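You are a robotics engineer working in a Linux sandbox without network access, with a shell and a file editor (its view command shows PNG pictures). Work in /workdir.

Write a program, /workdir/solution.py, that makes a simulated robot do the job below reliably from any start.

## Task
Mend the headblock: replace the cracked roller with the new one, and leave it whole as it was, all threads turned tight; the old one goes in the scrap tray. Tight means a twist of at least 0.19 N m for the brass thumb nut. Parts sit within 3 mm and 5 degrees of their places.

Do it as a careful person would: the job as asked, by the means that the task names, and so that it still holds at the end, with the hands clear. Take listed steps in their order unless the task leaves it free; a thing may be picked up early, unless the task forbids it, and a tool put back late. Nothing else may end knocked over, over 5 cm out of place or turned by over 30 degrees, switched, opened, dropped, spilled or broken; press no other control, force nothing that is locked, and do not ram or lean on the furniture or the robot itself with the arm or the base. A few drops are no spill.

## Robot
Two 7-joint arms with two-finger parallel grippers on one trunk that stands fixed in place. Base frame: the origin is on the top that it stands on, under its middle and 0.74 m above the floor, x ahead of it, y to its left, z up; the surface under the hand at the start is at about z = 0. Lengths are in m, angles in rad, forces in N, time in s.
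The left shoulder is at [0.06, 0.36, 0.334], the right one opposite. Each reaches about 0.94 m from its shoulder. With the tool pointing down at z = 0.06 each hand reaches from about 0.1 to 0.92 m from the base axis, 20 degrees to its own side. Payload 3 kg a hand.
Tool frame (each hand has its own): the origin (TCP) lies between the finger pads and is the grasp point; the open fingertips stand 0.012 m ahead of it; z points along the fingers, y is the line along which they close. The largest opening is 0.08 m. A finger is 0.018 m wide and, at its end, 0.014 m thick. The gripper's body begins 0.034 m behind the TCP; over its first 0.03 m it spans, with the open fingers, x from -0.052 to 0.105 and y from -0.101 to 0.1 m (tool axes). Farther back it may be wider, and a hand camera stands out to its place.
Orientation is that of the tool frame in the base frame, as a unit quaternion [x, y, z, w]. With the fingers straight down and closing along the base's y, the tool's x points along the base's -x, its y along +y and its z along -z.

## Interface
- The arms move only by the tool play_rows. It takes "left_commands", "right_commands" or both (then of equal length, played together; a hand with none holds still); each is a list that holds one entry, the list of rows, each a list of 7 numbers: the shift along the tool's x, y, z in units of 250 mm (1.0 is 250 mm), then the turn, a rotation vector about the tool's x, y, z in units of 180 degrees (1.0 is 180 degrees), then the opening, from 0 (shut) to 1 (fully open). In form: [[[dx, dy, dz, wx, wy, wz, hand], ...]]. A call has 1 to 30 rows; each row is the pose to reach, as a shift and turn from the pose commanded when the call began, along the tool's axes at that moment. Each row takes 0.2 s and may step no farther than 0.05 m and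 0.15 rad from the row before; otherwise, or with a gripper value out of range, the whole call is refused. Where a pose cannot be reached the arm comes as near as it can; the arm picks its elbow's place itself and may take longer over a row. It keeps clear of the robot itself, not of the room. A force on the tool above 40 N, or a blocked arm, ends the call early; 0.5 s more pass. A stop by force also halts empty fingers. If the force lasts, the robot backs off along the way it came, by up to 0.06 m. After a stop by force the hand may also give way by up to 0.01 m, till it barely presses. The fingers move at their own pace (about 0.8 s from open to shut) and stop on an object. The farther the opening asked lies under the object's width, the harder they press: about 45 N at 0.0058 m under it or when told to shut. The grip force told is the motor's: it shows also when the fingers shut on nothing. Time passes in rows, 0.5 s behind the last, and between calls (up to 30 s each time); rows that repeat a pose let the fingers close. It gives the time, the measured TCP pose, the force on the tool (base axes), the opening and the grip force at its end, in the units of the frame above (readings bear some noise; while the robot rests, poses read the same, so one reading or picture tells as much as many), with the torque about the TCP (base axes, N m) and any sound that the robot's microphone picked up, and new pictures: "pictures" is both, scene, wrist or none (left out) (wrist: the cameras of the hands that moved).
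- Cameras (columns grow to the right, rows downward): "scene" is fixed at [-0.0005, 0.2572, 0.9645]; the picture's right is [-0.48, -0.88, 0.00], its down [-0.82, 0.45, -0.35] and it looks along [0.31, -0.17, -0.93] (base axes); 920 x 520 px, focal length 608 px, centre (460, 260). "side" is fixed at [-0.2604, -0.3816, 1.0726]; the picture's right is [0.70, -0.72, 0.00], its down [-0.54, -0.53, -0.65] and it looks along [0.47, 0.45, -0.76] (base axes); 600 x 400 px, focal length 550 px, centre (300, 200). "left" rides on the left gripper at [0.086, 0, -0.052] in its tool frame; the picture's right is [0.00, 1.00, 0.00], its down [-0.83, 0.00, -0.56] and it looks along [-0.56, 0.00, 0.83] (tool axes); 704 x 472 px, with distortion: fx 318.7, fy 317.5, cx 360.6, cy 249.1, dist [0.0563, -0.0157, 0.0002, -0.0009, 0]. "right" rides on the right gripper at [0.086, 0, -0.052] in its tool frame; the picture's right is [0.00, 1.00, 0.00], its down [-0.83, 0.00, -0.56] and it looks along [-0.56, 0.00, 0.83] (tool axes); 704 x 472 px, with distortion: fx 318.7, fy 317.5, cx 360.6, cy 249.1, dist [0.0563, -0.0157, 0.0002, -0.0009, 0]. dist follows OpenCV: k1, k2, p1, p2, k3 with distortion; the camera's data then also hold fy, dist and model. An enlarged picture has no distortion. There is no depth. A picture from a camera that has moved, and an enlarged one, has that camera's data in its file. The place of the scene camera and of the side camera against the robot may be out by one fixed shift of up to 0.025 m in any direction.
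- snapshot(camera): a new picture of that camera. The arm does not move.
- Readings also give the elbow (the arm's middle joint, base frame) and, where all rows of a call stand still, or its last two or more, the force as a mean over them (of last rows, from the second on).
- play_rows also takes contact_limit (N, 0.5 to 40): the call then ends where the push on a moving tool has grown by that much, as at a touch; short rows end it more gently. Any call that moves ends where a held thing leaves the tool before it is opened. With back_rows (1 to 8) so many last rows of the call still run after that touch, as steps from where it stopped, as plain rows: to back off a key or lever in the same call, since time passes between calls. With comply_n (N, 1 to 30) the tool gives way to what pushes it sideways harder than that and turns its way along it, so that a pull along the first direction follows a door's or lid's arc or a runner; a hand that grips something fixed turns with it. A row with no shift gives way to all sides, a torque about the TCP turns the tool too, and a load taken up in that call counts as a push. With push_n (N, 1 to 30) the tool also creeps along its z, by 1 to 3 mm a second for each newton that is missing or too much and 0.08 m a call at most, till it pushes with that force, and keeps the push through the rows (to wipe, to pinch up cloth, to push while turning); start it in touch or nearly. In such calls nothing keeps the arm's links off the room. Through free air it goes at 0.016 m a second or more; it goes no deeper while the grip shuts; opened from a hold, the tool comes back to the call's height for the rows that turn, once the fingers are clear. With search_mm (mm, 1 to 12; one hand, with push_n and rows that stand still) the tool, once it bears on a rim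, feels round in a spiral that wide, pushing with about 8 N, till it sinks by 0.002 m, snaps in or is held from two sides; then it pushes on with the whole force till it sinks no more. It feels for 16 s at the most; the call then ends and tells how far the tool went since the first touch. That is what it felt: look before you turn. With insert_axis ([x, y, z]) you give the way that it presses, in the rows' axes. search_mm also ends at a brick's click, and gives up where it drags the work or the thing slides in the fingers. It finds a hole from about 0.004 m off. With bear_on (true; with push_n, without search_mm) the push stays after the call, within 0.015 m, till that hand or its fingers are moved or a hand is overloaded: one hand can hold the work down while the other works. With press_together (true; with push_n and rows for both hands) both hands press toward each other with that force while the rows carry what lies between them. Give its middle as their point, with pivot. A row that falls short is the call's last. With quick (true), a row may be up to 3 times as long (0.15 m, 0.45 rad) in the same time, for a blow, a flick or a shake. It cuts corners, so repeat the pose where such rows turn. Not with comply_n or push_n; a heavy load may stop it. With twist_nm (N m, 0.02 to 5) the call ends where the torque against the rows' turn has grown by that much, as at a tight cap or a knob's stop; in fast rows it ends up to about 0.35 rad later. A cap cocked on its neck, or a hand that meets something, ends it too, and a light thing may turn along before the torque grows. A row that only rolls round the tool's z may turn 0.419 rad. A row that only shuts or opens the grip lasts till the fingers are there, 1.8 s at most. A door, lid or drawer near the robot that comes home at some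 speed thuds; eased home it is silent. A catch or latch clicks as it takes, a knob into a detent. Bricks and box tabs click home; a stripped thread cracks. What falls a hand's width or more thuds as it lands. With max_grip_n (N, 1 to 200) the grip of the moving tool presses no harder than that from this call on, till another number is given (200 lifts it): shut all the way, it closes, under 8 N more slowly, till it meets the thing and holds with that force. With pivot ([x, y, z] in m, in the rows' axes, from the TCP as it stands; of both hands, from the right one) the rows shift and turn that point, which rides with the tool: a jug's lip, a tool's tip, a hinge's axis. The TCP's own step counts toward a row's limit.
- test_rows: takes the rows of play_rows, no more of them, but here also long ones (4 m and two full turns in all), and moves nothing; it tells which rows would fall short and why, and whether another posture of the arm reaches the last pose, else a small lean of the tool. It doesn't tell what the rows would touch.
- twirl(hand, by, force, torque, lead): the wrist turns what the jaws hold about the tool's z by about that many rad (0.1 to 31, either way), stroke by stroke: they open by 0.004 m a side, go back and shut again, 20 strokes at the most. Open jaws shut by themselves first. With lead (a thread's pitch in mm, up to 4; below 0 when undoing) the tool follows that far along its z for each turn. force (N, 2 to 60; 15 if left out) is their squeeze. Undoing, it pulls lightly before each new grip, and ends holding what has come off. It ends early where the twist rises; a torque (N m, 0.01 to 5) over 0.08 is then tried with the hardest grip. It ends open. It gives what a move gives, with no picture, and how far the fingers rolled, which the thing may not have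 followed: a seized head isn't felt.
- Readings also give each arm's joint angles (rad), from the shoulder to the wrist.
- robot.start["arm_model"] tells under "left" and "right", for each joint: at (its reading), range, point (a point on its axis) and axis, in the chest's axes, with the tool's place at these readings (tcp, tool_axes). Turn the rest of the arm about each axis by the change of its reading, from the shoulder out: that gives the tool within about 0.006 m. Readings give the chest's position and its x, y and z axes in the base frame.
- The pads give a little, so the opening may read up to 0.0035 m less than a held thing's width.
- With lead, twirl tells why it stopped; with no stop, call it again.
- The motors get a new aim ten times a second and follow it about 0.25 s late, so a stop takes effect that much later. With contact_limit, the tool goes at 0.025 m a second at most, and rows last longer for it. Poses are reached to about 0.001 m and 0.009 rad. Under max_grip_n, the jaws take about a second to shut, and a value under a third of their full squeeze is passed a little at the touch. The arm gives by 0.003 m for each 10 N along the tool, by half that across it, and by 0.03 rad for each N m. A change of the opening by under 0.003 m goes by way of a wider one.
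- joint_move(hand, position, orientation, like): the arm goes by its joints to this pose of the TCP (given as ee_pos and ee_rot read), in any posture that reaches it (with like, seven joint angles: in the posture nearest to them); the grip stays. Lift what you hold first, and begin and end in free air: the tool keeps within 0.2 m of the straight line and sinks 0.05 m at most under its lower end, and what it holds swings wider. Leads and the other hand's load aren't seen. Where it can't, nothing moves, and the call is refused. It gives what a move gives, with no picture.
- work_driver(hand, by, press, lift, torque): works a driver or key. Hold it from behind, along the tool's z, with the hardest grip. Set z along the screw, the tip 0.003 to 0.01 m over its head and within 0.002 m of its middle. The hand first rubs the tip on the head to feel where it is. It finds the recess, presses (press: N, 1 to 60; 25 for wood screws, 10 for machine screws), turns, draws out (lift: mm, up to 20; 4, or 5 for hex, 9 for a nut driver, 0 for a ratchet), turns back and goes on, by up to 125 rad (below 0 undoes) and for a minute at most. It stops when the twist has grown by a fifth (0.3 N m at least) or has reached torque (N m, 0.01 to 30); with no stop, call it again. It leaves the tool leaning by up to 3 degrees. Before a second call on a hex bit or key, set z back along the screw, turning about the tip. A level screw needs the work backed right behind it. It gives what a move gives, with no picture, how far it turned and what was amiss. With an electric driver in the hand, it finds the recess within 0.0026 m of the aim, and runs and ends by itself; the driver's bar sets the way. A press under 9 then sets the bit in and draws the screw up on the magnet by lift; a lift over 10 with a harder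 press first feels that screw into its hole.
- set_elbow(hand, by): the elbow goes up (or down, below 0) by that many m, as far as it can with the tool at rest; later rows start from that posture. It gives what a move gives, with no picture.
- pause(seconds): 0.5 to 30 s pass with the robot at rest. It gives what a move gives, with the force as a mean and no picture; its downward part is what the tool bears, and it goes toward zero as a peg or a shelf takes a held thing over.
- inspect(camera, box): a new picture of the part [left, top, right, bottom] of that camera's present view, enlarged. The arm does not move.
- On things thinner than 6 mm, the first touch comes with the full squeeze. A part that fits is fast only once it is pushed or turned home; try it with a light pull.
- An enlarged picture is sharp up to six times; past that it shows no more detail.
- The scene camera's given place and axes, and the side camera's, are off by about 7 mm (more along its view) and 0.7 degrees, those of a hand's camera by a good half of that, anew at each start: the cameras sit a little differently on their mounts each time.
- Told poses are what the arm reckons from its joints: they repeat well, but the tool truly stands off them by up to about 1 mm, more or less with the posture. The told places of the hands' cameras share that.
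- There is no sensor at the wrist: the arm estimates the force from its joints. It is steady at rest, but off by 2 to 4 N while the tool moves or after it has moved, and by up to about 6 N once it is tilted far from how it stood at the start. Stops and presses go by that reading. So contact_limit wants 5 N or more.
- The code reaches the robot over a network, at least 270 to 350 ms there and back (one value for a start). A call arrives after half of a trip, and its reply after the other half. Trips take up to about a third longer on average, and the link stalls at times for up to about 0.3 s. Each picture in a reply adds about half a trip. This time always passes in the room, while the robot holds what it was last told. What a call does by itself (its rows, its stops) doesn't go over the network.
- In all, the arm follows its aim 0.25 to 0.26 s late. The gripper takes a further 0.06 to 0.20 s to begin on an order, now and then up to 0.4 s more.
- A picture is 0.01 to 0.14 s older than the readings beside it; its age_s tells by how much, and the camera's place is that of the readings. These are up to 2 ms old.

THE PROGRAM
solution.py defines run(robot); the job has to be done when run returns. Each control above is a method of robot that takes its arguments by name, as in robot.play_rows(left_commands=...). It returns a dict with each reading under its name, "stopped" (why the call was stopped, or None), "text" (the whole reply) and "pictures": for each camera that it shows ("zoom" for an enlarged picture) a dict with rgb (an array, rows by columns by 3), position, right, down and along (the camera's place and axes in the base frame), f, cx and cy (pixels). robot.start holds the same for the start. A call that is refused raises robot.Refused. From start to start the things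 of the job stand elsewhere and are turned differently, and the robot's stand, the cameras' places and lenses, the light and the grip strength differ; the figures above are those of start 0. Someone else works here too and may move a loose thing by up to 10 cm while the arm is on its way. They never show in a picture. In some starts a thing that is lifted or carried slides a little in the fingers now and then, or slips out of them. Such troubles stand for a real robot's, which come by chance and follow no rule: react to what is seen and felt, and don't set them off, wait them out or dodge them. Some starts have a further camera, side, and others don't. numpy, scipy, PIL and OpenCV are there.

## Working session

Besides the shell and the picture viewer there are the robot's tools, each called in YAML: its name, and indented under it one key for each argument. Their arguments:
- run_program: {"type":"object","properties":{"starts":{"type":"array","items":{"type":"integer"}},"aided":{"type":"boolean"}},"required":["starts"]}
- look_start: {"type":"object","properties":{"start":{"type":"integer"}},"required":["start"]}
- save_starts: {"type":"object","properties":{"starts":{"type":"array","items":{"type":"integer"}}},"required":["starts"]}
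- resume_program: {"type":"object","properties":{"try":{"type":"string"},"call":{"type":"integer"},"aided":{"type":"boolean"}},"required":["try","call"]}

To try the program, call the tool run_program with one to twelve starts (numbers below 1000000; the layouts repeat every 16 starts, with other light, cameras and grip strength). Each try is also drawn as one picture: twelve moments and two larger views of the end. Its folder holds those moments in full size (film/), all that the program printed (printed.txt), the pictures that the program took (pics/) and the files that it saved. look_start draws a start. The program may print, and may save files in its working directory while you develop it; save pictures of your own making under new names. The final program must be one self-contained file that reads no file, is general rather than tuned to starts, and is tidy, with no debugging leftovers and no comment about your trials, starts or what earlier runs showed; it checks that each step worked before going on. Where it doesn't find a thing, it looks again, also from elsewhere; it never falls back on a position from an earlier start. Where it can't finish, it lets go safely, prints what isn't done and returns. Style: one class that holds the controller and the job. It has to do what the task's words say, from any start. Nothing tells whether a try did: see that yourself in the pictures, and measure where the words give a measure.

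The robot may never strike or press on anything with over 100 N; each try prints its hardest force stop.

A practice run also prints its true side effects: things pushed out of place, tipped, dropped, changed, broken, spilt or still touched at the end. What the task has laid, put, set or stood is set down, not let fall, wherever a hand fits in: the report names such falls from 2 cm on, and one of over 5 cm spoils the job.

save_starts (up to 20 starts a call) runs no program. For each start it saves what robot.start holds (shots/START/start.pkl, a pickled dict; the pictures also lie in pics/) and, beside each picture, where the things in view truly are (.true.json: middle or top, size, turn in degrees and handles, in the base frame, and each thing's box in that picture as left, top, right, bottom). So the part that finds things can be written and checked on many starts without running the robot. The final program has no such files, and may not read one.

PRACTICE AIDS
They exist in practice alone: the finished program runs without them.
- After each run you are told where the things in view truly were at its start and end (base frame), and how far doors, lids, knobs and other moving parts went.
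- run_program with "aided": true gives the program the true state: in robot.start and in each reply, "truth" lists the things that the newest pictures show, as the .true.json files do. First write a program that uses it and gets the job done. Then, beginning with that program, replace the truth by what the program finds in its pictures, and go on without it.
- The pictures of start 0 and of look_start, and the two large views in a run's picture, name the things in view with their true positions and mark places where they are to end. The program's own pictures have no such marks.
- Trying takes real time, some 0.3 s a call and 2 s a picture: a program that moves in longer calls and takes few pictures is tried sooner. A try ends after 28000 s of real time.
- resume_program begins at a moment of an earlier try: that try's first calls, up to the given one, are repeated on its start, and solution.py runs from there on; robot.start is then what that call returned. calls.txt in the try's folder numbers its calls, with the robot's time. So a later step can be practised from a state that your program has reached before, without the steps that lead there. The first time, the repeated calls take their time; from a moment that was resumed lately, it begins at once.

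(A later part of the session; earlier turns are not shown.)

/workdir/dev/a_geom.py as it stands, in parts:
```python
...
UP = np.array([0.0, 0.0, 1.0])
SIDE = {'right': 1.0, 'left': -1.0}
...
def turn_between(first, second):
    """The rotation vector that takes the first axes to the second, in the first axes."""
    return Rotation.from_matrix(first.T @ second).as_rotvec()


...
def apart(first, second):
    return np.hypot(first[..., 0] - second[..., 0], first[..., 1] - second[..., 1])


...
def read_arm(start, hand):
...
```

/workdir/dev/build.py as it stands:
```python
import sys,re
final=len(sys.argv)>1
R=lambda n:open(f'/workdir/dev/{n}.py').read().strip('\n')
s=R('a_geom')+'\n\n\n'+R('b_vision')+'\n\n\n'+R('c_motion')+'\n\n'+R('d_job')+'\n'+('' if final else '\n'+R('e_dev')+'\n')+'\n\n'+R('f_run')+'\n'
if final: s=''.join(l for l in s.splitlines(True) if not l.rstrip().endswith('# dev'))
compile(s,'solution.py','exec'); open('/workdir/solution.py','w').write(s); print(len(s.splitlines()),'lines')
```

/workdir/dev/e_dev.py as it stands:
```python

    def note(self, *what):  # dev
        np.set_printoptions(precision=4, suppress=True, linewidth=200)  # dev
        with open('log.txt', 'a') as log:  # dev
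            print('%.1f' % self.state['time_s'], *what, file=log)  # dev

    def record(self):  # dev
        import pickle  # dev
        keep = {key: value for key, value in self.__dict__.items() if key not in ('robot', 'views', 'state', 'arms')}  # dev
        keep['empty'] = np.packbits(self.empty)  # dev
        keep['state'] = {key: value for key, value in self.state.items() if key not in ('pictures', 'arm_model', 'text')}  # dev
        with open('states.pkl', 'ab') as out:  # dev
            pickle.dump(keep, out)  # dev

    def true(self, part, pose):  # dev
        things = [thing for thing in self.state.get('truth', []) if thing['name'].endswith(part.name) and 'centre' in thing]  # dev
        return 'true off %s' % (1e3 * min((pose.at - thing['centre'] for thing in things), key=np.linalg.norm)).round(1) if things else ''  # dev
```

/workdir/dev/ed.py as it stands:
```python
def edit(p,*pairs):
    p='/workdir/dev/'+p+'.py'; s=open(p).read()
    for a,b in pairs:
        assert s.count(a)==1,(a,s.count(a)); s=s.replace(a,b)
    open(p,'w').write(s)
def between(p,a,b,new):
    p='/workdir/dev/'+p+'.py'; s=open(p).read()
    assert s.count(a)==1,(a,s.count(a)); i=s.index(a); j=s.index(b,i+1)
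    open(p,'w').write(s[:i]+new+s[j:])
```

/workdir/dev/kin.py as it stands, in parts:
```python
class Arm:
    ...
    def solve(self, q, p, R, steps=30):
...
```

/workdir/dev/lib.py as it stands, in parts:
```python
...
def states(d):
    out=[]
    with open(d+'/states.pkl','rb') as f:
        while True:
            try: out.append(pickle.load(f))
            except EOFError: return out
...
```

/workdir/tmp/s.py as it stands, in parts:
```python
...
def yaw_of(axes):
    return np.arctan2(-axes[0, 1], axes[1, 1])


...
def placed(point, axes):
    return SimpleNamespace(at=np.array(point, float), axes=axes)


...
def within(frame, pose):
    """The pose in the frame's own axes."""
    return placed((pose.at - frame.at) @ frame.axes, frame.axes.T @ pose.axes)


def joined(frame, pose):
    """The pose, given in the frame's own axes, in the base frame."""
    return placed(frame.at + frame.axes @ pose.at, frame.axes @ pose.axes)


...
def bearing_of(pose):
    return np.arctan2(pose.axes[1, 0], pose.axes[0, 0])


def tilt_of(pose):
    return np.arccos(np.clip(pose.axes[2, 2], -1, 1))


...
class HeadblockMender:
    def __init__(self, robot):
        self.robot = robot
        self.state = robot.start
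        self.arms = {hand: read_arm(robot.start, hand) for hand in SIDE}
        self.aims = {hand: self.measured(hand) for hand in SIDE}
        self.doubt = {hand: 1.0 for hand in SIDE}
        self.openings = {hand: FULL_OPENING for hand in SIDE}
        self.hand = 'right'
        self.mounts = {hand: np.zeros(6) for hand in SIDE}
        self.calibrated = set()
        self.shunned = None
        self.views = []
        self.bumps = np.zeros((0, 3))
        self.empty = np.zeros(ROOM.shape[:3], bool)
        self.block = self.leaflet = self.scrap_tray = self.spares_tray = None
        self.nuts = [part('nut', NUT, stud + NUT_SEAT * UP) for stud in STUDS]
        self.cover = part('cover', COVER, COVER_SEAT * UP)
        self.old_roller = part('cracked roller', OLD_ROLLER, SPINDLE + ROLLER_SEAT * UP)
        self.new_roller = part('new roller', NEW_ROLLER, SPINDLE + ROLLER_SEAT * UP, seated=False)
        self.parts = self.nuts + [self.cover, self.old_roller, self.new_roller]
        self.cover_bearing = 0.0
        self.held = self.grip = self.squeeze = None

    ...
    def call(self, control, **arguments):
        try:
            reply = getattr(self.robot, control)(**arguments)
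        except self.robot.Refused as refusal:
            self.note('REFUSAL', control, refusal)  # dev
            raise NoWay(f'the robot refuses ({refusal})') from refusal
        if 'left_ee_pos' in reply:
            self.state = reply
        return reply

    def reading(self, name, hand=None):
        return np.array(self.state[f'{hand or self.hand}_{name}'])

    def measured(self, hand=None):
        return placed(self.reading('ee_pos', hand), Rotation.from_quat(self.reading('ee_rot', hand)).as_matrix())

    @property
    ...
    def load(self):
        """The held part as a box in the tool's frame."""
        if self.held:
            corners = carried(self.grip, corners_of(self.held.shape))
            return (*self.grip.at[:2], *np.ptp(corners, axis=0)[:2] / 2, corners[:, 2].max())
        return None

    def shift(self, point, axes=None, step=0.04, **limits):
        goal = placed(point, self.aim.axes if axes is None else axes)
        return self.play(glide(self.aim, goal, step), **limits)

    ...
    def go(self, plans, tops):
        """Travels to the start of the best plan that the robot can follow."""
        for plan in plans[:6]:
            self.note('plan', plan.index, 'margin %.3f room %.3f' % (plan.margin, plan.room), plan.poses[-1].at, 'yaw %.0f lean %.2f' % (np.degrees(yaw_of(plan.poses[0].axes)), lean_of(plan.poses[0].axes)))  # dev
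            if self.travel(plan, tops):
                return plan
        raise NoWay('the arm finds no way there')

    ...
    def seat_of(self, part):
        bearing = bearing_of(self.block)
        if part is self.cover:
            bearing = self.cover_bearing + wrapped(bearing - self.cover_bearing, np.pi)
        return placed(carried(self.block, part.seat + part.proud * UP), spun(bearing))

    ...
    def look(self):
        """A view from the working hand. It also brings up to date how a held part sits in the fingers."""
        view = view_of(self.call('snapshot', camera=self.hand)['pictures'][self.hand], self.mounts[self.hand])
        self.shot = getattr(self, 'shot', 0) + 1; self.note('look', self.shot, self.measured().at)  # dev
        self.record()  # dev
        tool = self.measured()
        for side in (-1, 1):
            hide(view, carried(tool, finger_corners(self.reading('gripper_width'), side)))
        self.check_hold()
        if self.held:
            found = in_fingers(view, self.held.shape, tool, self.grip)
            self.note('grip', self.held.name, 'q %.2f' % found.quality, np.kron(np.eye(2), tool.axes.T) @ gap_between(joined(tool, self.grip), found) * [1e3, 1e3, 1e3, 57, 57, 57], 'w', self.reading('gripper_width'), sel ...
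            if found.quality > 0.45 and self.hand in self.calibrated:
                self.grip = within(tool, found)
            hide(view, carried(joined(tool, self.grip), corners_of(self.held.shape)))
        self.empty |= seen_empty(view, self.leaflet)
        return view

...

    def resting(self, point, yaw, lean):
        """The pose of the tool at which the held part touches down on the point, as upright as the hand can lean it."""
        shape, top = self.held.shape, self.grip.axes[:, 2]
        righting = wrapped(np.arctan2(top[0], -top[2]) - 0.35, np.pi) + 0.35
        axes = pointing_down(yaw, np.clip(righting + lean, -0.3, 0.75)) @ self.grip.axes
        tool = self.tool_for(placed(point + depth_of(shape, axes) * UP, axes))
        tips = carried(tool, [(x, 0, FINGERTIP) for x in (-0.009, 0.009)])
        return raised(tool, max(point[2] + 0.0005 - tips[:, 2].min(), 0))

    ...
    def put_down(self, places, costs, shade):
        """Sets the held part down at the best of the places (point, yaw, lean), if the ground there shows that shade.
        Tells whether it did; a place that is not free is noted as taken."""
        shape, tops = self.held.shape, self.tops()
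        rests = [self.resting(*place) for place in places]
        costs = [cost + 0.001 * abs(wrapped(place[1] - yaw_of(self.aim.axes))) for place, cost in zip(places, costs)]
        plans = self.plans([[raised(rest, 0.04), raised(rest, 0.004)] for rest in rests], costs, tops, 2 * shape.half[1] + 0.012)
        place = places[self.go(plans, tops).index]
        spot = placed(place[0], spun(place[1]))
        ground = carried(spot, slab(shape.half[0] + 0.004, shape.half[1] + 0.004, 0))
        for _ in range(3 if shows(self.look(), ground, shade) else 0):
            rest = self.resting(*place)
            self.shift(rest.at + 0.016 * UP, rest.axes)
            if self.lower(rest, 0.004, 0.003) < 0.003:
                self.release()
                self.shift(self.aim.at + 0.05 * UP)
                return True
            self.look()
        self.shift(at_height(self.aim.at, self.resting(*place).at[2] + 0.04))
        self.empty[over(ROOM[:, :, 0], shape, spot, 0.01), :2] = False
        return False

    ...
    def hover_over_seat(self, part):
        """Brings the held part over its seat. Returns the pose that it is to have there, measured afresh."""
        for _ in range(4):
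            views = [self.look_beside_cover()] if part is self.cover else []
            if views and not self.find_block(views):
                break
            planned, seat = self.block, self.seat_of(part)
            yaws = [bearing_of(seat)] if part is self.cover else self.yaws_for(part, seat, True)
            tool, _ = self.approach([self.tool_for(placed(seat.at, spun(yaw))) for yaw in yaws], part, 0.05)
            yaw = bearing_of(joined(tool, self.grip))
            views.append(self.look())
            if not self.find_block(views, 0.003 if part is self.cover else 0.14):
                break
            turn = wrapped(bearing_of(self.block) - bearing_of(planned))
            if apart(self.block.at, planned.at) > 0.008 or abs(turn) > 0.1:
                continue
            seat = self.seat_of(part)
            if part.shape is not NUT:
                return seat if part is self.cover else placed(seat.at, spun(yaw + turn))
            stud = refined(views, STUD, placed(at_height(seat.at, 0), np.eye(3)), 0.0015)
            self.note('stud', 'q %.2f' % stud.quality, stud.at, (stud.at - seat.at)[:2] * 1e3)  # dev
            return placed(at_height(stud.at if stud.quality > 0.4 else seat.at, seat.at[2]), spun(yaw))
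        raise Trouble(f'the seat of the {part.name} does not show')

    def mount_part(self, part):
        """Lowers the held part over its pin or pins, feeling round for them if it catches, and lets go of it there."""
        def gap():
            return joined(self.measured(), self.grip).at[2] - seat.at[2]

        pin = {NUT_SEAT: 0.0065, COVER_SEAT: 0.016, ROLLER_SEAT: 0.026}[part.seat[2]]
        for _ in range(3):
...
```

```bash
cd /workdir && cat dev/xp; cat dev/x2.py; cat > dev/x2.py <<'E'
def run(robot):
    np.set_printoptions(precision=2, suppress=True, linewidth=170)
    m = HeadblockMender(robot)
    m.note = lambda *a: None
    m.record = lambda: None
    def cam(p):
        return placed(p['position'], Rotation.from_matrix(np.array([p['right'], p['down'], p['along']]).T).as_matrix())
    hold = within(cam(robot.start['pictures']['right']), m.measured())
    rng = np.random.default_rng(0)
    home = m.aim
    out = open('exp.txt', 'w')
    true_aim = m.aim
    for k in range(16):
        goal = home.at + rng.uniform(-0.06, 0.06, 3) + (-0.1, -0.1, 0.05)
        m.aims['right'] = true_aim
        m.shift(goal, step=0.03 if k % 2 else 0.01)
        true_aim = placed(goal, home.axes)
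        a = m.measured().at
        r = robot.snapshot(camera='right')
        c1 = joined(cam(r['pictures']['right']), hold).at
        m.call('pause', seconds=0.5)
        b = m.measured().at
        c2 = joined(cam(robot.snapshot(camera='right')['pictures']['right']), hold).at
        m.call('pause', seconds=1.5)
        d = m.measured().at
        print(k, *[(x - goal) * 1e3 for x in (a, c1, b, c2, d)], file=out)
    print(list(r.keys()), file=out)
E
dev/xp
```

```text
#!/bin/bash
cd /workdir; python3 dev/build.py >/dev/null; cat solution.py dev/xb.py dev/x2.py > tmp/s.py; cp tmp/s.py solution.py
def run(robot):
    m=restore(robot,'049_start237',37)
    print(m.attempt('roller',m.put_on,m.new_roller))
    print(m.attempt('cover',m.put_on,m.cover))
```

run_program:
  starts: [100]
  aided: true

```text
start 100: the program ran to its end; ended at 115 s after 80 calls; force stops 0; side effects: none; picture: runs/053_start100/film.png
truly, at the start (base frame, m): headblock middle [0.337, -0.009, 0.035], turned -89.0 degrees; new roller middle [0.235, 0.133, 0.01], turned -106.0 degrees; head cover middle [0.337, -0.009, 0.053], turned -89.0 degrees; brass thumb nut middle [0.337, 0.069, 0.065], turned -89.0 degrees; brass thumb nut middle [0.338, -0.087, 0.065], turned -89.0 degrees; cracked roller middle [0.326, -0.045, 0.034], turned -89.0 degrees; scrap tray top [0.147, -0.086, 0.004], turned -61.0 degrees; green tile block middle [0.56, 0.36, 0.048], turned 89.0 degrees; headblock leaflet middle [0.543, -0.045, 0.133], turned -86.0 degrees; green spares tray middle [0.326, 0.263, 0.006], turned -107.0 degrees; red tour shirt middle [0.337, -0.469, 0.032], its own corners (two of the hem, then the upper outer ends) [[0.416, -0.465, 0.001], [0.344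, -0.473, 0.001], [0.288, -0.371, 0.001], [0.392, -0.546, 0.001]], the middle of its top edge [0.253, -0.447, 0.005], 20% lying open; red pedal plug middle [0.593, -0.59, -0.005], turned 92.0 degrees; yellow pedal plug middle [0.593, -0.607, -0.005], turned -125.0 degrees; green pedal plug middle [0.593, -0.623, -0.005], turned -105.0 degrees; blue pedal plug middle [0.593, -0.64, -0.005], turned 102.0 degrees; green tour shirt middle [0.343, 0.491, 0.032], its own corners (two of the hem, then the upper outer ends) [[0.264, 0.487, 0.001], [0.336, 0.495, 0.001], [0.392, 0.393, 0.001], [0.288, 0.568, 0.001]], the middle of its top edge [0.427, 0.469, 0.005], 20% lying open
truly, at the end (base frame, m): headblock middle [0.337, -0.009, 0.035], turned -89.0 degrees; new roller middle [0.235, 0.133, 0.01], turned -106.0 degrees; head cover middle [0.337, -0.009, 0.053], turned -89.0 degrees; brass thumb nut middle [0.337, 0.069, 0.065], turned -89.0 degrees; brass thumb nut middle [0.338, -0.087, 0.065], turned -89.0 degrees; cracked roller middle [0.326, -0.045, 0.034], turned -89.0 degrees; scrap tray top [0.147, -0.086, 0.004], turned -61.0 degrees; green tile block middle [0.56, 0.36, 0.048], turned 89.0 degrees; headblock leaflet middle [0.543, -0.045, 0.133], turned -86.0 degrees; green spares tray middle [0.326, 0.263, 0.006], turned -107.0 degrees; red pedal plug middle [0.593, -0.59, -0.005], turned 92.0 degrees; red tour shirt middle [0.337, -0.469, 0.032], its own corners (two of the hem, then the upper outer ends) [[0.416, -0.465, 0.001], [0.344, -0.473, 0.001], [0.288, -0.371, 0.001], [0.392, -0.546, 0.001]], the middle of its top edge [0.253, -0.447, 0.005], 20% lying open; yellow pedal plug middle [0.593, -0.607, -0.005], turned -125.0 degrees; green pedal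 plug middle [0.593, -0.623, -0.005], turned -105.0 degrees; blue pedal plug middle [0.593, -0.64, -0.005], turned 102.0 degrees; green tour shirt middle [0.343, 0.491, 0.032], its own corners (two of the hem, then the upper outer ends) [[0.264, 0.487, 0.001], [0.336, 0.495, 0.001], [0.392, 0.393, 0.001], [0.288, 0.568, 0.001]], the middle of its top edge [0.427, 0.469, 0.005], 20% lying open
```

```bash
cd /workdir && python3 dev/build.py; cat runs/053_start100/exp.txt
```

```text
1841 lines
0 [-0.54  0.03 -0.12] [-0.42 -0.26 -0.09] [-0.54  0.03 -0.12] [-0.42 -0.17  0.01] [-0.54  0.03 -0.12]
1 [-0.08  0.01 -0.03] [ 0.13 -0.06 -0.01] [ 0.12 -0.09 -0.03] [ 0.23 -0.05 -0.01] [ 0.12 -0.09 -0.03]
2 [ 0.   -0.54  0.27] [ 0.11 -0.55  0.27] [-0.2  -0.34  0.37] [ 0.1  -0.45  0.26] [-0.2  -0.34  0.37]
3 [ 0.29 -0.1   0.37] [ 0.3  -0.21  0.28] [-0.11 -0.2   0.27] [ 0.2  -0.22  0.28] [-0.11 -0.2   0.27]
4 [-0.79 -0.33 -0.16] [-0.28 -0.3  -0.14] [-0.69 -0.13 -0.16] [-0.28 -0.3  -0.14] [-0.69 -0.13 -0.16]
5 [0.22 0.02 0.62] [-0.36 -0.17  0.16] [ 0.02 -0.18  0.12] [-0.27 -0.17  0.14] [ 0.02 -0.18  0.02]
6 [-0.77 -0.02  0.  ] [-0.37 -0.06  0.2 ] [-0.77  0.18  0.1 ] [-0.37 -0.05  0.19] [-0.77  0.18  0.1 ]
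7 [-0.21  0.13  0.14] [ 0.09 -0.06  0.04] [-0.11  0.13  0.04] [ 0.09 -0.15  0.04] [-0.11  0.03  0.04]
8 [-0.35 -0.44  0.13] [-0.04 -0.23  0.34] [-0.55 -0.24  0.13] [-0.04 -0.12  0.34] [-0.55 -0.24  0.13]
9 [-0.1  -0.07 -0.06] [ 0.09 -0.07 -0.37] [-0.2  -0.07 -0.36] [-0.   -0.06 -0.36] [-0.2  -0.07 -0.26]
10 [-0.61 -0.27 -0.01] [-0.2  -0.26  0.21] [-0.51 -0.07  0.19] [-0.21 -0.26  0.2 ] [-0.51 -0.07  0.19]
11 [-0.78 -0.24  0.47] [-0.47 -0.14  0.19] [-0.68 -0.34  0.07] [-0.47 -0.25  0.18] [-0.68 -0.34  0.07]
12 [-0.2   0.66  0.31] [ 0.2  -0.32  0.02] [-0.1  -0.44  0.31] [ 0.21 -0.33  0.03] [-0.1  -0.44  0.31]
13 [-0.34 -0.18  0.28] [-0.03 -0.35  0.09] [-0.14 -0.18  0.08] [-0.03 -0.35  0.18] [-0.14 -0.18  0.08]
14 [ 0.08 -0.45 -0.49] [ 0.08 -0.56 -0.21] [-0.02 -0.45 -0.39] [ 0.09 -0.56 -0.19] [-0.02 -0.45 -0.39]
15 [-0.03 -0.36 -0.28] [-0.02 -0.33  0.13] [-0.23 -0.06  0.22] [-0.01 -0.33  0.15] [-0.43 -0.16  0.32]
['stopped', 'text', 'taken', 'truth', 'pictures']
```

```bash
cd /workdir && cat >> tmp/v2.py <<'E'
print()
def fitw(run,show=False):
    d='/workdir/runs/'+run
    S=states(d); seen={}
    for s in S: seen.setdefault(s['shot'],s)
    files=[f for f in sorted(glob.glob(d+'/pics/*_right.json')+glob.glob(d+'/pics/*_left.json'),key=lambda f:int(f.split('/')[-1].split('_')[0])) if '/000_' not in f]
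    for hand in ('left','right'):
        A=[];b=[];info=[]
        for n,st in seen.items():
            h=st['hand']
            if h!=hand: continue
            p=json.load(open(files[n-max(seen)-1])); r=st['state']
            tool=placed(r[h+'_ee_pos'],Rotation.from_quat(r[h+'_ee_rot']).as_matrix())
            A.append(np.hstack([tool.axes,np.eye(3)])); b.append(np.array(p['position'])-tool.at); info.append((n,tool.at,np.degrees(yaw_of(tool.axes)),st['aims'][h].at-tool.at))
        if not A: continue
        x=np.linalg.lstsq(np.vstack(A)[:,:5],np.concatenate(b),rcond=None)[0]
        res=(np.concatenate(b)-np.vstack(A)[:,:5]@x).reshape(-1,3)*1e3
        print(run,hand,x*1e3,res.std(0))
        if show:
            for i,r in zip(info,res): print(i[0],i[1],round(i[2]),r.round(1),(i[3]*1e3).round(1))
for r in ('052_start244','052_start238','052_start247'): fitw(r)
fitw('052_start241',True)
E
python3 tmp/v2.py | tail -n +8 | head -60
```

```text
052_start244 left [ 87.3395  -0.0101 -50.0571   0.0517  -0.3555] [0.3661 0.3988 0.2597]
052_start244 right [ 86.4172  -0.0219 -52.4959   0.4763   0.4192] [0.2345 0.3023 0.2907]
052_start238 right [ 86.4968  -0.0273 -52.5236   0.4144  -0.6855] [0.2622 0.2836 0.3116]
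052_start247 right [ 86.4463  -0.0458 -52.438    0.5997  -0.1883] [0.2963 0.2789 0.2528]
052_start241 right [ 86.507    0.0239 -52.5079   0.6969  -0.0442] [0.3362 0.3344 0.3282]
1 [0.2798 0.0505 0.3605] 0 [ 0.6 -0.3  0.1] [ 0.  -0.1 -0.1]
2 [ 0.3006 -0.1497  0.4194] 90 [ 0.2 -0.1 -0. ] [-0.2 -0.1  0.2]
3 [0.2995 0.1198 0.3999] 90 [-0.1 -0.2 -0.1] [0.1 0.1 0. ]
4 [0.3087 0.0913 0.2097] -32 [0.  0.1 0.2] [0.  0.  0.1]
5 [0.3281 0.0809 0.1253] -31 [-0.2  0.   0.1] [-0.2 -0.2 -0.2]
6 [0.3073 0.0942 0.1505] 29 [-0.1  0.6 -0.3] [-0.4 -0.4 -0.3]
7 [0.308  0.1018 0.14  ] 89 [-0.1  0.2  0.1] [-0.1 -0.2  0. ]
8 [0.288  0.1045 0.1254] 149 [-0.1 -0.1 -0.3] [ 0.4 -0.4 -0.3]
9 [0.311  0.0923 0.1994] 149 [-0.5  0.8  0.2] [0.4 0.3 0.4]
10 [0.2811 0.05   0.3603] 0 [-0.9 -0.2  0. ] [-0.6  0.  -0.2]
11 [ 0.2997 -0.1502  0.4204] 90 [-0.3  0.3 -0.2] [ 0.1  0.1 -0.2]
12 [0.3004 0.1203 0.3998] 90 [ 0.3 -0.3 -0.4] [-0.1 -0.1  0.1]
13 [0.3505 0.1592 0.1915] 13 [ 0.1 -0.4 -0. ] [ 0.1 -0.   0.3]
14 [0.3501 0.159  0.1127] 13 [0.1 0.2 0.3] [ 0.1  0.1 -0.1]
15 [0.3507 0.1592 0.0788] -77 [-0.2  0.2  0. ] [-0.4  0.  -0.5]
16 [0.3504 0.1595 0.0837] -77 [ 0.2  0.1 -0.3] [-0.1 -0.3 -0.4]
17 [0.1794 0.0892 0.055 ] -30 [ 0.4  0.  -0.3] [ 0.2 -0.  -0.2]
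18 [0.2806 0.0497 0.36  ] 0 [-0.3  0.9 -0.3] [-0.2  0.1  0. ]
19 [ 0.2995 -0.1496  0.4204] 90 [-0.1 -0.1 -0.1] [ 0.2 -0.1 -0.1]
20 [0.2997 0.1203 0.3992] 90 [ 0.3 -0.6 -0.3] [ 0.1 -0.1  0.2]
21 [0.2671 0.0273 0.192 ] 35 [0.2 0.4 0.1] [ 0.1 -0.2  0.5]
22 [0.2671 0.0273 0.1118] 35 [ 0.6  0.1 -0.1] [ 0.3 -0.1  0.4]
23 [0.2679 0.0264 0.0786] -55 [0.4 0.4 0.3] [-0.2  0.6 -0.3]
24 [0.2681 0.027  0.0831] -55 [-0.1 -0.2  1.2] [-0.4 -0.   0.2]
25 [ 0.2004 -0.0498  0.0532] 30 [ 0.1 -0.2 -0.2] [-0.1 -0.4 -0.2]
26 [0.2808 0.05   0.3593] 0 [-0.2 -0.1  0. ] [-0.3  0.   0.3]
27 [ 0.3002 -0.1497  0.4206] 90 [-0.5  0.1  0.2] [-0.1 -0.1 -0.2]
28 [0.2999 0.1209 0.3995] 90 [-0.2 -0.6 -0.3] [ 0.  -0.3  0.1]
29 [0.3093 0.0929 0.1812] 58 [0.1 0.1 0. ] [ 0.   0.1 -0.1]
30 [0.3091 0.0918 0.1008] 58 [ 0.1 -0.2  0.1] [-0.1 -0.   0.1]
31 [ 0.4604 -0.1502  0.0542] 60 [-0.4  0.5 -0.3] [-0.1  0.  -0. ]
32 [0.2796 0.0498 0.3599] 0 [ 0.2 -0.1  0.2] [0.1 0.1 0. ]
33 [ 0.3003 -0.1499  0.4201] 90 [ 0.8 -0.5 -0. ] [-0.1 -0.  -0. ]
34 [0.3006 0.1204 0.3999] 90 [-0.1 -0.4  0.1] [-0.2 -0.1  0. ]
35 [0.3087 0.0916 0.1802] 90 [0.  0.3 0.1] [ 0.1  0.1 -0.1]
36 [0.2808 0.05   0.3597] 0 [-0.5  0.1  0.1] [-0.4  0.   0.1]
37 [ 0.3002 -0.1497  0.4195] 90 [-0.4 -0.4  0.2] [-0.1 -0.1  0.2]
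38 [0.2995 0.1205 0.3998] 90 [ 0.4 -0.4 -0.3] [ 0.1 -0.1  0.1]
39 [ 0.3076 -0.1502  0.1801] 90 [0.3 0.5 0.4] [ 0.1  0.3 -0. ]
40 [0.2799 0.0688 0.1645] 113 [ 0.3 -0.5 -0. ] [ 0.2 -0.2  0. ]
41 [0.2806 0.0676 0.0848] 113 [ 0.2  0.4 -0.2] [ 0.   0.2 -0.2]
42 [ 0.3102 -0.1479  0.0631] 30 [ 0.3  0.1 -0.1] [-0.3  0.1  0.2]
43 [ 0.309  -0.1477  0.1804] 30 [ 0.2  0.  -0.2] [ 0.2  0.  -0.2]
44 [0.2802 0.0505 0.3604] 0 [ 0.3 -0.8 -0.2] [-0.1 -0.2 -0.1]
45 [ 0.2999 -0.1505  0.4193] 90 [-0.4  0.2 -0. ] [0.  0.2 0.3]
46 [0.3    0.1203 0.3999] 90 [ 0.4 -0.3 -0.2] [ 0.  -0.1  0. ]
47 [0.3031 0.2609 0.1403] 81 [ 0.5 -0.3 -0.5] [0.1 0.  0.1]
48 [0.3039 0.2614 0.0603] 81 [ 0.2 -0.3 -0.1] [-0.2  0.1  0. ]
49 [0.2807 0.0677 0.0941] 113 [0.1 0.  0.1] [-0.   0.1  0.1]
50 [0.2803 0.0676 0.0839] 113 [ 0.2  0.1 -0. ] [0.1 0.2 0.1]
51 [0.2805 0.0679 0.1635] 113 [0.2 0.4 1.3] [-0.1 -0.1  0.3]
52 [0.2804 0.0501 0.3599] 0 [-0.1 -0.4  0.6] [-0.2 -0.1  0.1]
53 [ 0.3002 -0.1501  0.4203] 90 [0.  0.3 0.2] [-0.1  0.  -0.1]
54 [0.2998 0.1207 0.4003] 90 [ 0.6 -0.5 -0.6] [ 0.1 -0.2 -0.1]
```

```bash
cd /workdir && cat > tmp/v3.py <<'E'
exec(open('dev/off.py').read())
last=None
for s in states('runs/052_start244'):
    if s['leaflet'] is not None:
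        k=(tuple(s['leaflet'].at.round(4)),round(np.degrees(bearing_of(s['leaflet'])),1))
        if k!=last: print(s['shot'],s['state']['time_s'],*k[0],k[1])
        last=k
E
python3 tmp/v3.py | sed 's/np.float64//g'; grep -v sight runs/052_start247/log.txt | grep -E "STEP|TROUBLE|HAND|proud|away" | cut -c1-150; grep -c regrip runs/052_start247/log.txt
```

```text
4 22.9 0.5545 -0.0481 0.0001 -86.1
10 51.5 0.5461 -0.0411 -0.0001 -86.1
13 64.7 0.5461 -0.0408 -0.0002 -86.1
21 247.0 0.5461 -0.0406 -0.0002 -86.1
35 432.6 0.5471 -0.0476 -0.0001 -86.3
41 474.5 0.5473 -0.047 0.0 -86.3
45 493.0 0.5473 -0.0475 -0.0003 -86.2
53 551.7 0.5469 -0.0472 0.0 -86.1
63 609.4 0.5461 -0.0409 -0.0003 -86.1
78 674.5 0.547 -0.0469 -0.0001 -86.2
96 772.4 0.5567 -0.0345 -0.0001 -88.9
120 1078.8 0.5567 -0.0343 -0.0 -88.9
130 1251.2 0.5568 -0.041 0.0002 -89.1
0.0 STEP find the headblock
39.4 STEP take off the first nut
71.0 proud -0.35192671296897793 0.0
372.6 proud 6.406604762090554 5.8
376.0 away True q 0.86 -> 0.87 [-0.1286 -0.0035 -0.2544] [-0.1  2.   0.5]
389.7 STEP take off the second nut
418.5 proud -0.00714609289682866 0.0
585.6 proud 5.665373186088465 5.8
589.1 away True q 0.94 -> 0.94 [-0.0671 -0.0122  0.1601] [ 0.2 -1.9 -0.6]
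602.0 STEP take off the cover
647.6 STEP look into the headblock
667.1 STEP put the cracked roller in the scrap tray
713.7 STEP put the new roller on
766.2 STEP put the cover on
813.2 STEP do up the first nut
873.6 proud 6.206967116161685 5.8
1162.4 STEP do up the second nut
1222.1 proud 6.579899281700441 5.8
1351.9 STEP see that the cracked roller is still in the tray
129
```

```bash
cd /workdir && sed -n 135,274p dev/c_motion.py; sed -n 250,256p dev/b_vision.py; grep -n "mount" dev/b_vision.py dev/e_dev.py dev/xb.py | cut -c1-170
```

```text
    def shift(self, point, axes=None, step=0.04, **limits):
        goal = placed(point, self.aim.axes if axes is None else axes)
        return self.play(glide(self.aim, goal, step), **limits)

    def open_jaws(self, opening):
        self.play([self.aim], [min(opening, FULL_OPENING)], touching=True)

    def shut_jaws(self, squeeze):
        if self.openings[self.hand] or squeeze != self.squeeze:
            self.squeeze = squeeze
            self.play([self.aim], [0.0], touching=True, max_grip_n=squeeze)
            self.note('shut', squeeze, self.reading('gripper_width'), self.reading('finger_force'), self.reading('wrist_force'))  # dev

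    def in_reach(self, poses):
        poses = poses[::-1][::int(np.ceil(len(poses) / 30))][::-1]
        rows = self.rows(poses, [self.openings[self.hand]] * len(poses))
        verdict = self.call('test_rows', **{f'{self.hand}_commands': rows})['text']
        if 'fall short' in verdict: self.note('refused', verdict[-260:])  # dev
        return 'fall short' not in verdict

    def swing(self, pose, posture):
        """Goes to the pose by the joints; tells whether the robot agreed to."""
        try:
            reply = self.call('joint_move', hand=self.hand, position=pose.at.tolist(), like=posture.tolist(),
                              orientation=Rotation.from_matrix(pose.axes).as_quat().tolist())
        except NoWay:
            return False
        there = not reply['stopped'] and np.linalg.norm(self.measured().at - pose.at) < 0.004
        self.aims[self.hand], self.doubt[self.hand] = pose if there else self.measured(), 0.5
        self.check_hold()
        if reply['stopped']:
            raise Trouble('the arm met something')
        return there

    # ------------------------------------------------------------ planning and travel

    def other_balls(self):
        return arm_balls(self.arms[OTHER[self.hand]], self.reading('joint angles', OTHER[self.hand]))

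    def follow(self, postures, sequences):
        """The postures after each pose of the sequences, and the least margin on each."""
        margins, visited, other = np.inf, [], self.other_balls()
        for poses in zip(*sequences):
            postures, miss = inverse(self.arm, postures, np.array([pose.at for pose in poses]),
                                     np.array([pose.axes for pose in poses]))
            margin = np.where(miss < 0.002, posture_margin(self.arm, postures, other), -0.05 - miss)
            margins = np.minimum(margins, margin)
            visited.append(postures)
        return visited, margins

    def plans(self, sequences, costs, tops, opening, wanted=0.015):
        """Ranks sequences of poses, best first, each with the posture that suits it."""
        swivels = np.array([-0.4, 0.0, 0.4, 0.8])
        repeated = [sequence for sequence in sequences for _ in swivels]
        seeds = [seed_posture(self.arm, sequence[0], swivel) for sequence in sequences for swivel in swivels]
        visited, margins = self.follow(np.array(seeds), repeated)
        margins = margins.reshape(len(sequences), -1)
        scores = np.minimum(margins, 0.025) + 2 * np.minimum(margins - 0.005, 0) - 0.002 * np.abs(swivels - 0.3)
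        found, tops = [], tops[tops[:, 2] > TRAY_FLOOR + 0.001]
        for index, (sequence, cost) in enumerate(zip(sequences, costs)):
            best = scores[index].argmax()
            if margins[index, best] < -0.012:
                continue
            room = min(hand_margin(pose, opening, tops, None if step else self.load) for step, pose in enumerate(sequence))
            found.append(SimpleNamespace(
                index=index, poses=sequence, posture=visited[0][index * len(swivels) + best], room=room,
                margin=margins[index, best], score=scores[index, best] + min(room, wanted) + 2 * min(room, 0) - cost))
        return sorted((plan for plan in found if plan.room > -0.02), key=lambda plan: -plan.score)

    def route(self, goal, sweep, tops):
        """Up, across and down to the goal, no higher than the things on the way ask for."""
        start, opening, load = self.aim, float(self.reading('gripper_width')), self.load
        for height in np.arange(min(start.at[2], goal.at[2]), 0.46, 0.015):
            first, last = (placed(at_height(pose.at, max(height, pose.at[2])), pose.axes) for pose in (start, goal))
            if all(hand_margin(pose, opening, tops, load) > 0.02 for pose in glide(first, last, 0.015, 0.07, sweep)):
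                break
        rise = glide(start, first) + [first] if first.at[2] > start.at[2] + 1e-4 else []
        sink = [last] + glide(last, goal) if last.at[2] > goal.at[2] + 1e-4 else []
        return rise + glide(first, last, sweep=sweep) + sink

    def travel(self, plan, tops):
        """Brings the hand to the plan's first pose, in a posture that can do the rest."""
        goal, posture = plan.poses[0], self.reading('joint angles')
        sweep = wrapped(yaw_of(goal.axes) - yaw_of(self.aim.axes))
        bearings = (plan.posture[0] + plan.posture[2]) - (posture[0] + posture[2])
        by_joints = self.arm.side * (bearings - (plan.posture[6] - posture[6]))
        sweep += 2 * np.pi * np.round((by_joints - sweep) / (2 * np.pi))
        path, rest = self.route(goal, sweep, tops), plan.poses[1:]
        start_margin = posture_margin(self.arm, posture, self.other_balls())[0]
        roomy = self.follow(posture, [path + rest])[1][0] > min(plan.margin, start_margin, 0.012) - 0.004
        if roomy and self.in_reach(path + rest):
            return self.play(path)
        if self.change_posture(plan, tops):
            return not rest or self.in_reach(rest)
        path = self.route(goal, sweep, tops)
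        return not roomy and self.in_reach(path + rest) and self.play(path)

    def change_posture(self, plan, tops):
        goal, opening = plan.poses[0], float(self.reading('gripper_width'))
        for height in np.arange(min(self.aim.at[2], goal.at[2]), 0.46, 0.03):
            ends = [placed(at_height(pose.at, max(height, pose.at[2])), pose.axes) for pose in (self.aim, goal)]
            first = inverse(self.arm, self.reading('joint angles'), ends[0].at, ends[0].axes)[0][0]
            last = inverse(self.arm, plan.posture, ends[1].at, ends[1].axes)[0][0]
            _, _, tcps, tools = forward(self.arm, np.linspace(first, last, 20))
            if min(hand_margin(placed(tcp, tool), opening, tops, self.load) for tcp, tool in zip(tcps, tools)) > 0.03 \
                    and tcps[:, 2].min() > 0.07:
                break
        if ends[0].at[2] > self.aim.at[2] + 1e-4:
            self.shift(ends[0].at)
        return self.swing(ends[1], last) and (ends[1].at[2] < goal.at[2] + 1e-4 or self.shift(goal.at, goal.axes))

    def go(self, plans, tops):
        """Travels to the start of the best plan that the robot can follow."""
        for plan in plans[:6]:
            self.note('plan', plan.index, 'margin %.3f room %.3f' % (plan.margin, plan.room), plan.poses[-1].at, 'yaw %.0f lean %.2f' % (np.degrees(yaw_of(plan.poses[0].axes)), lean_of(plan.poses[0].axes)))  # dev
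            if self.travel(plan, tops):
                return plan
        raise NoWay('the arm finds no way there')

    def park(self):
        """Folds the arm away, high up, with the flat of its shoulder toward the work."""
        posture = np.array([0.6, -0.1, -0.86, 1.75, -0.08, 1.45, -0.8])
        _, _, tcp, tool = forward(self.arm, posture)
        self.shift(at_height(self.aim.at, max(self.aim.at[2], 0.4)))
        self.swing(placed(tcp[0], tool[0]), posture)

    def change_hands(self):
        """Parks the working arm and brings the other one over the table."""
        self.park()
        self.hand = OTHER[self.hand]
        self.note('HAND', self.hand)  # dev
        ready = placed([0.36, -0.05 * self.arm.side, 0.4], pointing_down(self.arm.side * np.pi / 4))
        self.swing(ready, inverse(self.arm, seed_posture(self.arm, ready, 0.3), ready.at, ready.axes)[0][0])

    def ease(self, hand, places):
        """How well an arm lies for the places: (point, least distance from the shoulder that the work there wants)."""
        distances = np.array([apart(point, self.arms[hand].points[0]) for point, _ in places])
        lack = min(0.0, *(distances - [least for _, least in places]), *(0.8 - distances))
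        return lack + 0.015 * (hand == self.hand) - 0.2 * (hand == self.shunned)
        pose = nudged(pose, (step * scales)[6:])
    return pose


# ---------------------------------------------------------------- finding things by their colours

def overhead(views, shade, grid):
dev/b_vision.py:26:def view_of(picture, mount):
dev/b_vision.py:27:    """A picture with its camera. The error of the mount (turn, shift) is shared by all views of a hand."""
dev/b_vision.py:31:        rgb=rgb, told=placed(picture['position'], axes), mount=mount, shades=shades_of(rgb),
dev/b_vision.py:38:    return placed(view.told.at + view.told.axes @ view.mount[3:], view.told.axes @ turned(view.mount[:3]))
dev/b_vision.py:127:    """The contrast across the shape's edges within reach pixels, and how each edge moves with the pose and mount."""
dev/b_vision.py:151:        by_mount=-np.hstack([np.cross(points - eye.at, rate) @ eye.axes, rate @ eye.axes]))
dev/b_vision.py:232:    """Corrects the views' mount so that the shape, guessed in each view, stands on the table in one place in all."""
dev/b_vision.py:233:    pose, mount = placed(at_height(guesses[0].at, 0), guesses[0].axes), views[0].mount
dev/b_vision.py:235:    away = np.concatenate([mount / scales[:6], np.zeros(6)])
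dev/b_vision.py:243:        rates = np.vstack([np.hstack([found.by_mount, found.by_pose]) for found, _ in probes]) * scales
dev/b_vision.py:249:        mount += (step * scales)[:6]
```

```bash
cd /workdir && cp -r dev dev_bak_052 && cat > tmp/e.py <<'E'
import sys; sys.path.insert(0,'dev')
from ed import *
edit('c_motion',
("""        self.state = robot.start
        self.arms = {hand: read_arm(robot.start, hand) for hand in SIDE}
        self.aims = {hand: self.measured(hand) for hand in SIDE}
""","""        self.arms = {hand: read_arm(robot.start, hand) for hand in SIDE}
        self.offsets = {hand: np.zeros(3) for hand in SIDE}
        self.camera_log = {hand: [] for hand in SIDE}
        self.state = self.tools = None
        self.take_readings(robot.start)
        self.aims = dict(self.tools)
"""),
("""            self.state = reply
        return reply
""","""            self.take_readings(reply)
        return reply

    def take_readings(self, reply):
        self.state = reply
        self.tools = {hand: placed(self.reading('ee_pos', hand) + self.offsets[hand],
                                   Rotation.from_quat(self.reading('ee_rot', hand)).as_matrix()) for hand in SIDE}

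    def take_camera_pose(self, camera):
        \"\"\"Takes the tool's pose from that of its camera, which is fresher than the last reading. How the camera
        is told to ride on the tool, and the small fixed offset of the readings, are learnt from all views so far.\"\"\"
        log = self.camera_log[self.hand]
        log.append((self.measured().axes, camera.axes, camera.at - self.reading('ee_pos')))
        tools, cameras, gaps = map(np.array, zip(*log))
        rates = np.vstack([np.hstack([axes, np.eye(3)[:, :2]]) for axes in tools])
        solved = np.linalg.solve(rates.T @ rates + np.diag([0, 0, 0, 0.3, 0.3]), rates.T @ gaps.ravel())
        axes = camera.axes @ Rotation.from_matrix(cameras.transpose(0, 2, 1) @ tools).mean().as_matrix()
        self.offsets[self.hand][:2] = solved[3:]
        self.tools[self.hand] = placed(camera.at - axes @ solved[:3], axes)
"""),
("""    def measured(self, hand=None):
        return placed(self.reading('ee_pos', hand), Rotation.from_quat(self.reading('ee_rot', hand)).as_matrix())
""","""    def measured(self):
        return self.tools[self.hand]
"""),
("""            reply = self.call('joint_move', hand=self.hand, position=pose.at.tolist(), like=posture.tolist(),
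                              orientation=Rotation.from_matrix(pose.axes).as_quat().tolist())
""","""            reply = self.call('joint_move', hand=self.hand, position=(pose.at - self.offsets[self.hand]).tolist(),
                              orientation=Rotation.from_matrix(pose.axes).as_quat().tolist(), like=posture.tolist())
"""))
edit('d_job',
("""        self.shot = getattr(self, 'shot', 0) + 1; self.note('look', self.shot, self.measured().at)  # dev
""","""        self.take_camera_pose(view.told)
        self.shot = getattr(self, 'shot', 0) + 1; self.note('look', self.shot, self.measured().at, (self.offsets[self.hand][:2] * 1e3).round(1))  # dev
"""),
("""        place = places[self.go(plans, tops).index]
""","""        place, grip = places[self.go(plans, tops).index], self.grip
"""),
("""            rest = self.resting(*place)
            self.shift(rest.at + 0.016 * UP, rest.axes)
""","""            if self.tipped_since(grip):
                break
            rest = self.resting(*place)
            self.shift(rest.at + 0.016 * UP, rest.axes)
"""),
("""    def resting(self, point, yaw, lean):
""","""    def tipped_since(self, grip):
        \"\"\"Whether the held part has tipped so far in the fingers that the hand's way has to be planned anew.\"\"\"
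        return np.linalg.norm(turn_between(grip.axes, self.grip.axes)) > 0.15

    def resting(self, point, yaw, lean):
"""),
("""            planned, seat = self.block, self.seat_of(part)
""","""            planned, seat, grip = self.block, self.seat_of(part), self.grip
"""),
("""            if apart(self.block.at, planned.at) > 0.008 or abs(turn) > 0.1:
""","""            if apart(self.block.at, planned.at) > 0.008 or abs(turn) > 0.1 or self.tipped_since(grip):
"""),
("""        def gap():
            return joined(self.measured(), self.grip).at[2] - seat.at[2]
""","""        def gap():
            pose = joined(self.measured(), self.grip)
            return pose.at[2] - seat.at[2] if tilt_of(pose) < 0.2 else np.inf
"""))
E
python3 tmp/e.py; grep -n "measured(" dev/*.py | grep -v "measured()" | grep -v "^dev/e[0-9]\|base.py"; cat dev/e_dev.py dev/xb.py; grep -n "def placed" -A4 dev/a_geom.py
```

```text
dev/c_motion.py:86:    def measured(self):
dev/x1.py:8:    m.aims={h:m.measured(h) for h in SIDE}; m.openings={h:0.043 for h in SIDE}; m.held=None; m.doubt={h:1 for h in SIDE}
dev/xb.py:8:    m.aims={h:m.measured(h) for h in SIDE}; m.openings={h:opening for h in SIDE}; m.held=None; m.doubt={h:1 for h in SIDE}

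    def note(self, *what):  # dev
        np.set_printoptions(precision=4, suppress=True, linewidth=200)  # dev
        with open('log.txt', 'a') as log:  # dev
            print('%.1f' % self.state['time_s'], *what, file=log)  # dev

    def record(self):  # dev
        import pickle  # dev
        keep = {key: value for key, value in self.__dict__.items() if key not in ('robot', 'views', 'state', 'arms')}  # dev
        keep['empty'] = np.packbits(self.empty)  # dev
        keep['state'] = {key: value for key, value in self.state.items() if key not in ('pictures', 'arm_model', 'text')}  # dev
        with open('states.pkl', 'ab') as out:  # dev
            pickle.dump(keep, out)  # dev

    def true(self, part, pose):  # dev
        things = [thing for thing in self.state.get('truth', []) if thing['name'].endswith(part.name) and 'centre' in thing]  # dev
        return 'true off %s' % (1e3 * min((pose.at - thing['centre'] for thing in things), key=np.linalg.norm)).round(1) if things else ''  # dev

def bare(robot,layout,hand='right',opening=0.0):
    import pickle
    m=HeadblockMender.__new__(HeadblockMender)
    st=pickle.load(open(f'/workdir/shots/{layout}/start.pkl','rb'))
    m.robot=robot; m.state=robot.start; m.hand=hand
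    m.arms={h:read_arm(st,h) for h in SIDE}
    m.aims={h:m.measured(h) for h in SIDE}; m.openings={h:opening for h in SIDE}; m.held=None; m.doubt={h:1 for h in SIDE}
    np.set_printoptions(precision=2,suppress=True,linewidth=200)
    return m

def restore(robot,run,n):
    """the controller as it was at look n of a dev run (resume at the n-th snapshot call)"""
    import pickle
    S=[]
    with open(f'/workdir/runs/{run}/states.pkl','rb') as f:
        with suppress(EOFError):
            while True: S.append(pickle.load(f))
    st=[s for s in S if s['shot']==n][0]
    m=HeadblockMender.__new__(HeadblockMender); m.squeeze=None; m.bumps=np.zeros((0,3)); m.__dict__.update(st); m.robot=robot; m.views=[]
    m.empty=np.unpackbits(st['empty'])[:ROOM[...,0].size].reshape(ROOM.shape[:3]).astype(bool)
    start=pickle.load(open(f'/workdir/shots/{int(run.split("start")[1])%16}/start.pkl','rb'))
    m.arms={h:read_arm(start,h) for h in SIDE}
    for p in m.parts: p.shape={'nut':NUT,'cover':COVER,'cracked roller':OLD_ROLLER,'new roller':NEW_ROLLER}[p.name]
    np.set_printoptions(precision=3,suppress=True,linewidth=200)
    return m

def drop_test(m,part,cases):
    """cases: (tag, function giving the point, lean)"""
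    for tag,where,yaw,lean in cases:
        t0=m.state['time_s']; m.note('CASE',tag)
        def carry():
            m.choose_hand((m.pose_of(part).at,ROOM_TO_GRASP)); m.fetch(part); m.lift()
            point=where(); tops=m.tops()
            yaws=np.radians(np.arange(0,360,45)) if yaw is None else bearing_of(m.block)+yaw+np.array([0,np.pi])
            poses=[[placed(point-pointing_down(y,lean)@m.grip.at,pointing_down(y,lean))] for y in yaws]
            m.go(m.plans(poses,[0.001*abs(wrapped(y-yaw_of(m.aim.axes))) for y in yaws],tops,0.05),tops)
            with suppress(Trouble):
                w=float(m.reading('gripper_width'))+0.005
                m.play([m.aim]*6,[w]*4+[0.0]*2,touching=True)
                m.play([m.aim]*2,[0.0]*2,touching=True)
            m.let_go()
        if not m.attempt('carry',carry): break
        t1=m.state['time_s']
        m.survey(); m.find_block(m.views,0.25)
        ok=m.attempt('recover',lambda:None)
        m.look()
        print(tag,'OK' if ok else 'FAILED','%.0f+%.0f s'%(t1-t0,m.state['time_s']-t1),'seated' if part.seated else part.pose.at,m.true(part,m.pose_of(part)),flush=True)
        if not ok: break
64:def placed(point, axes):
65-    return SimpleNamespace(at=np.array(point, float), axes=axes)
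66-
67-
68-def raised(pose, by):
```

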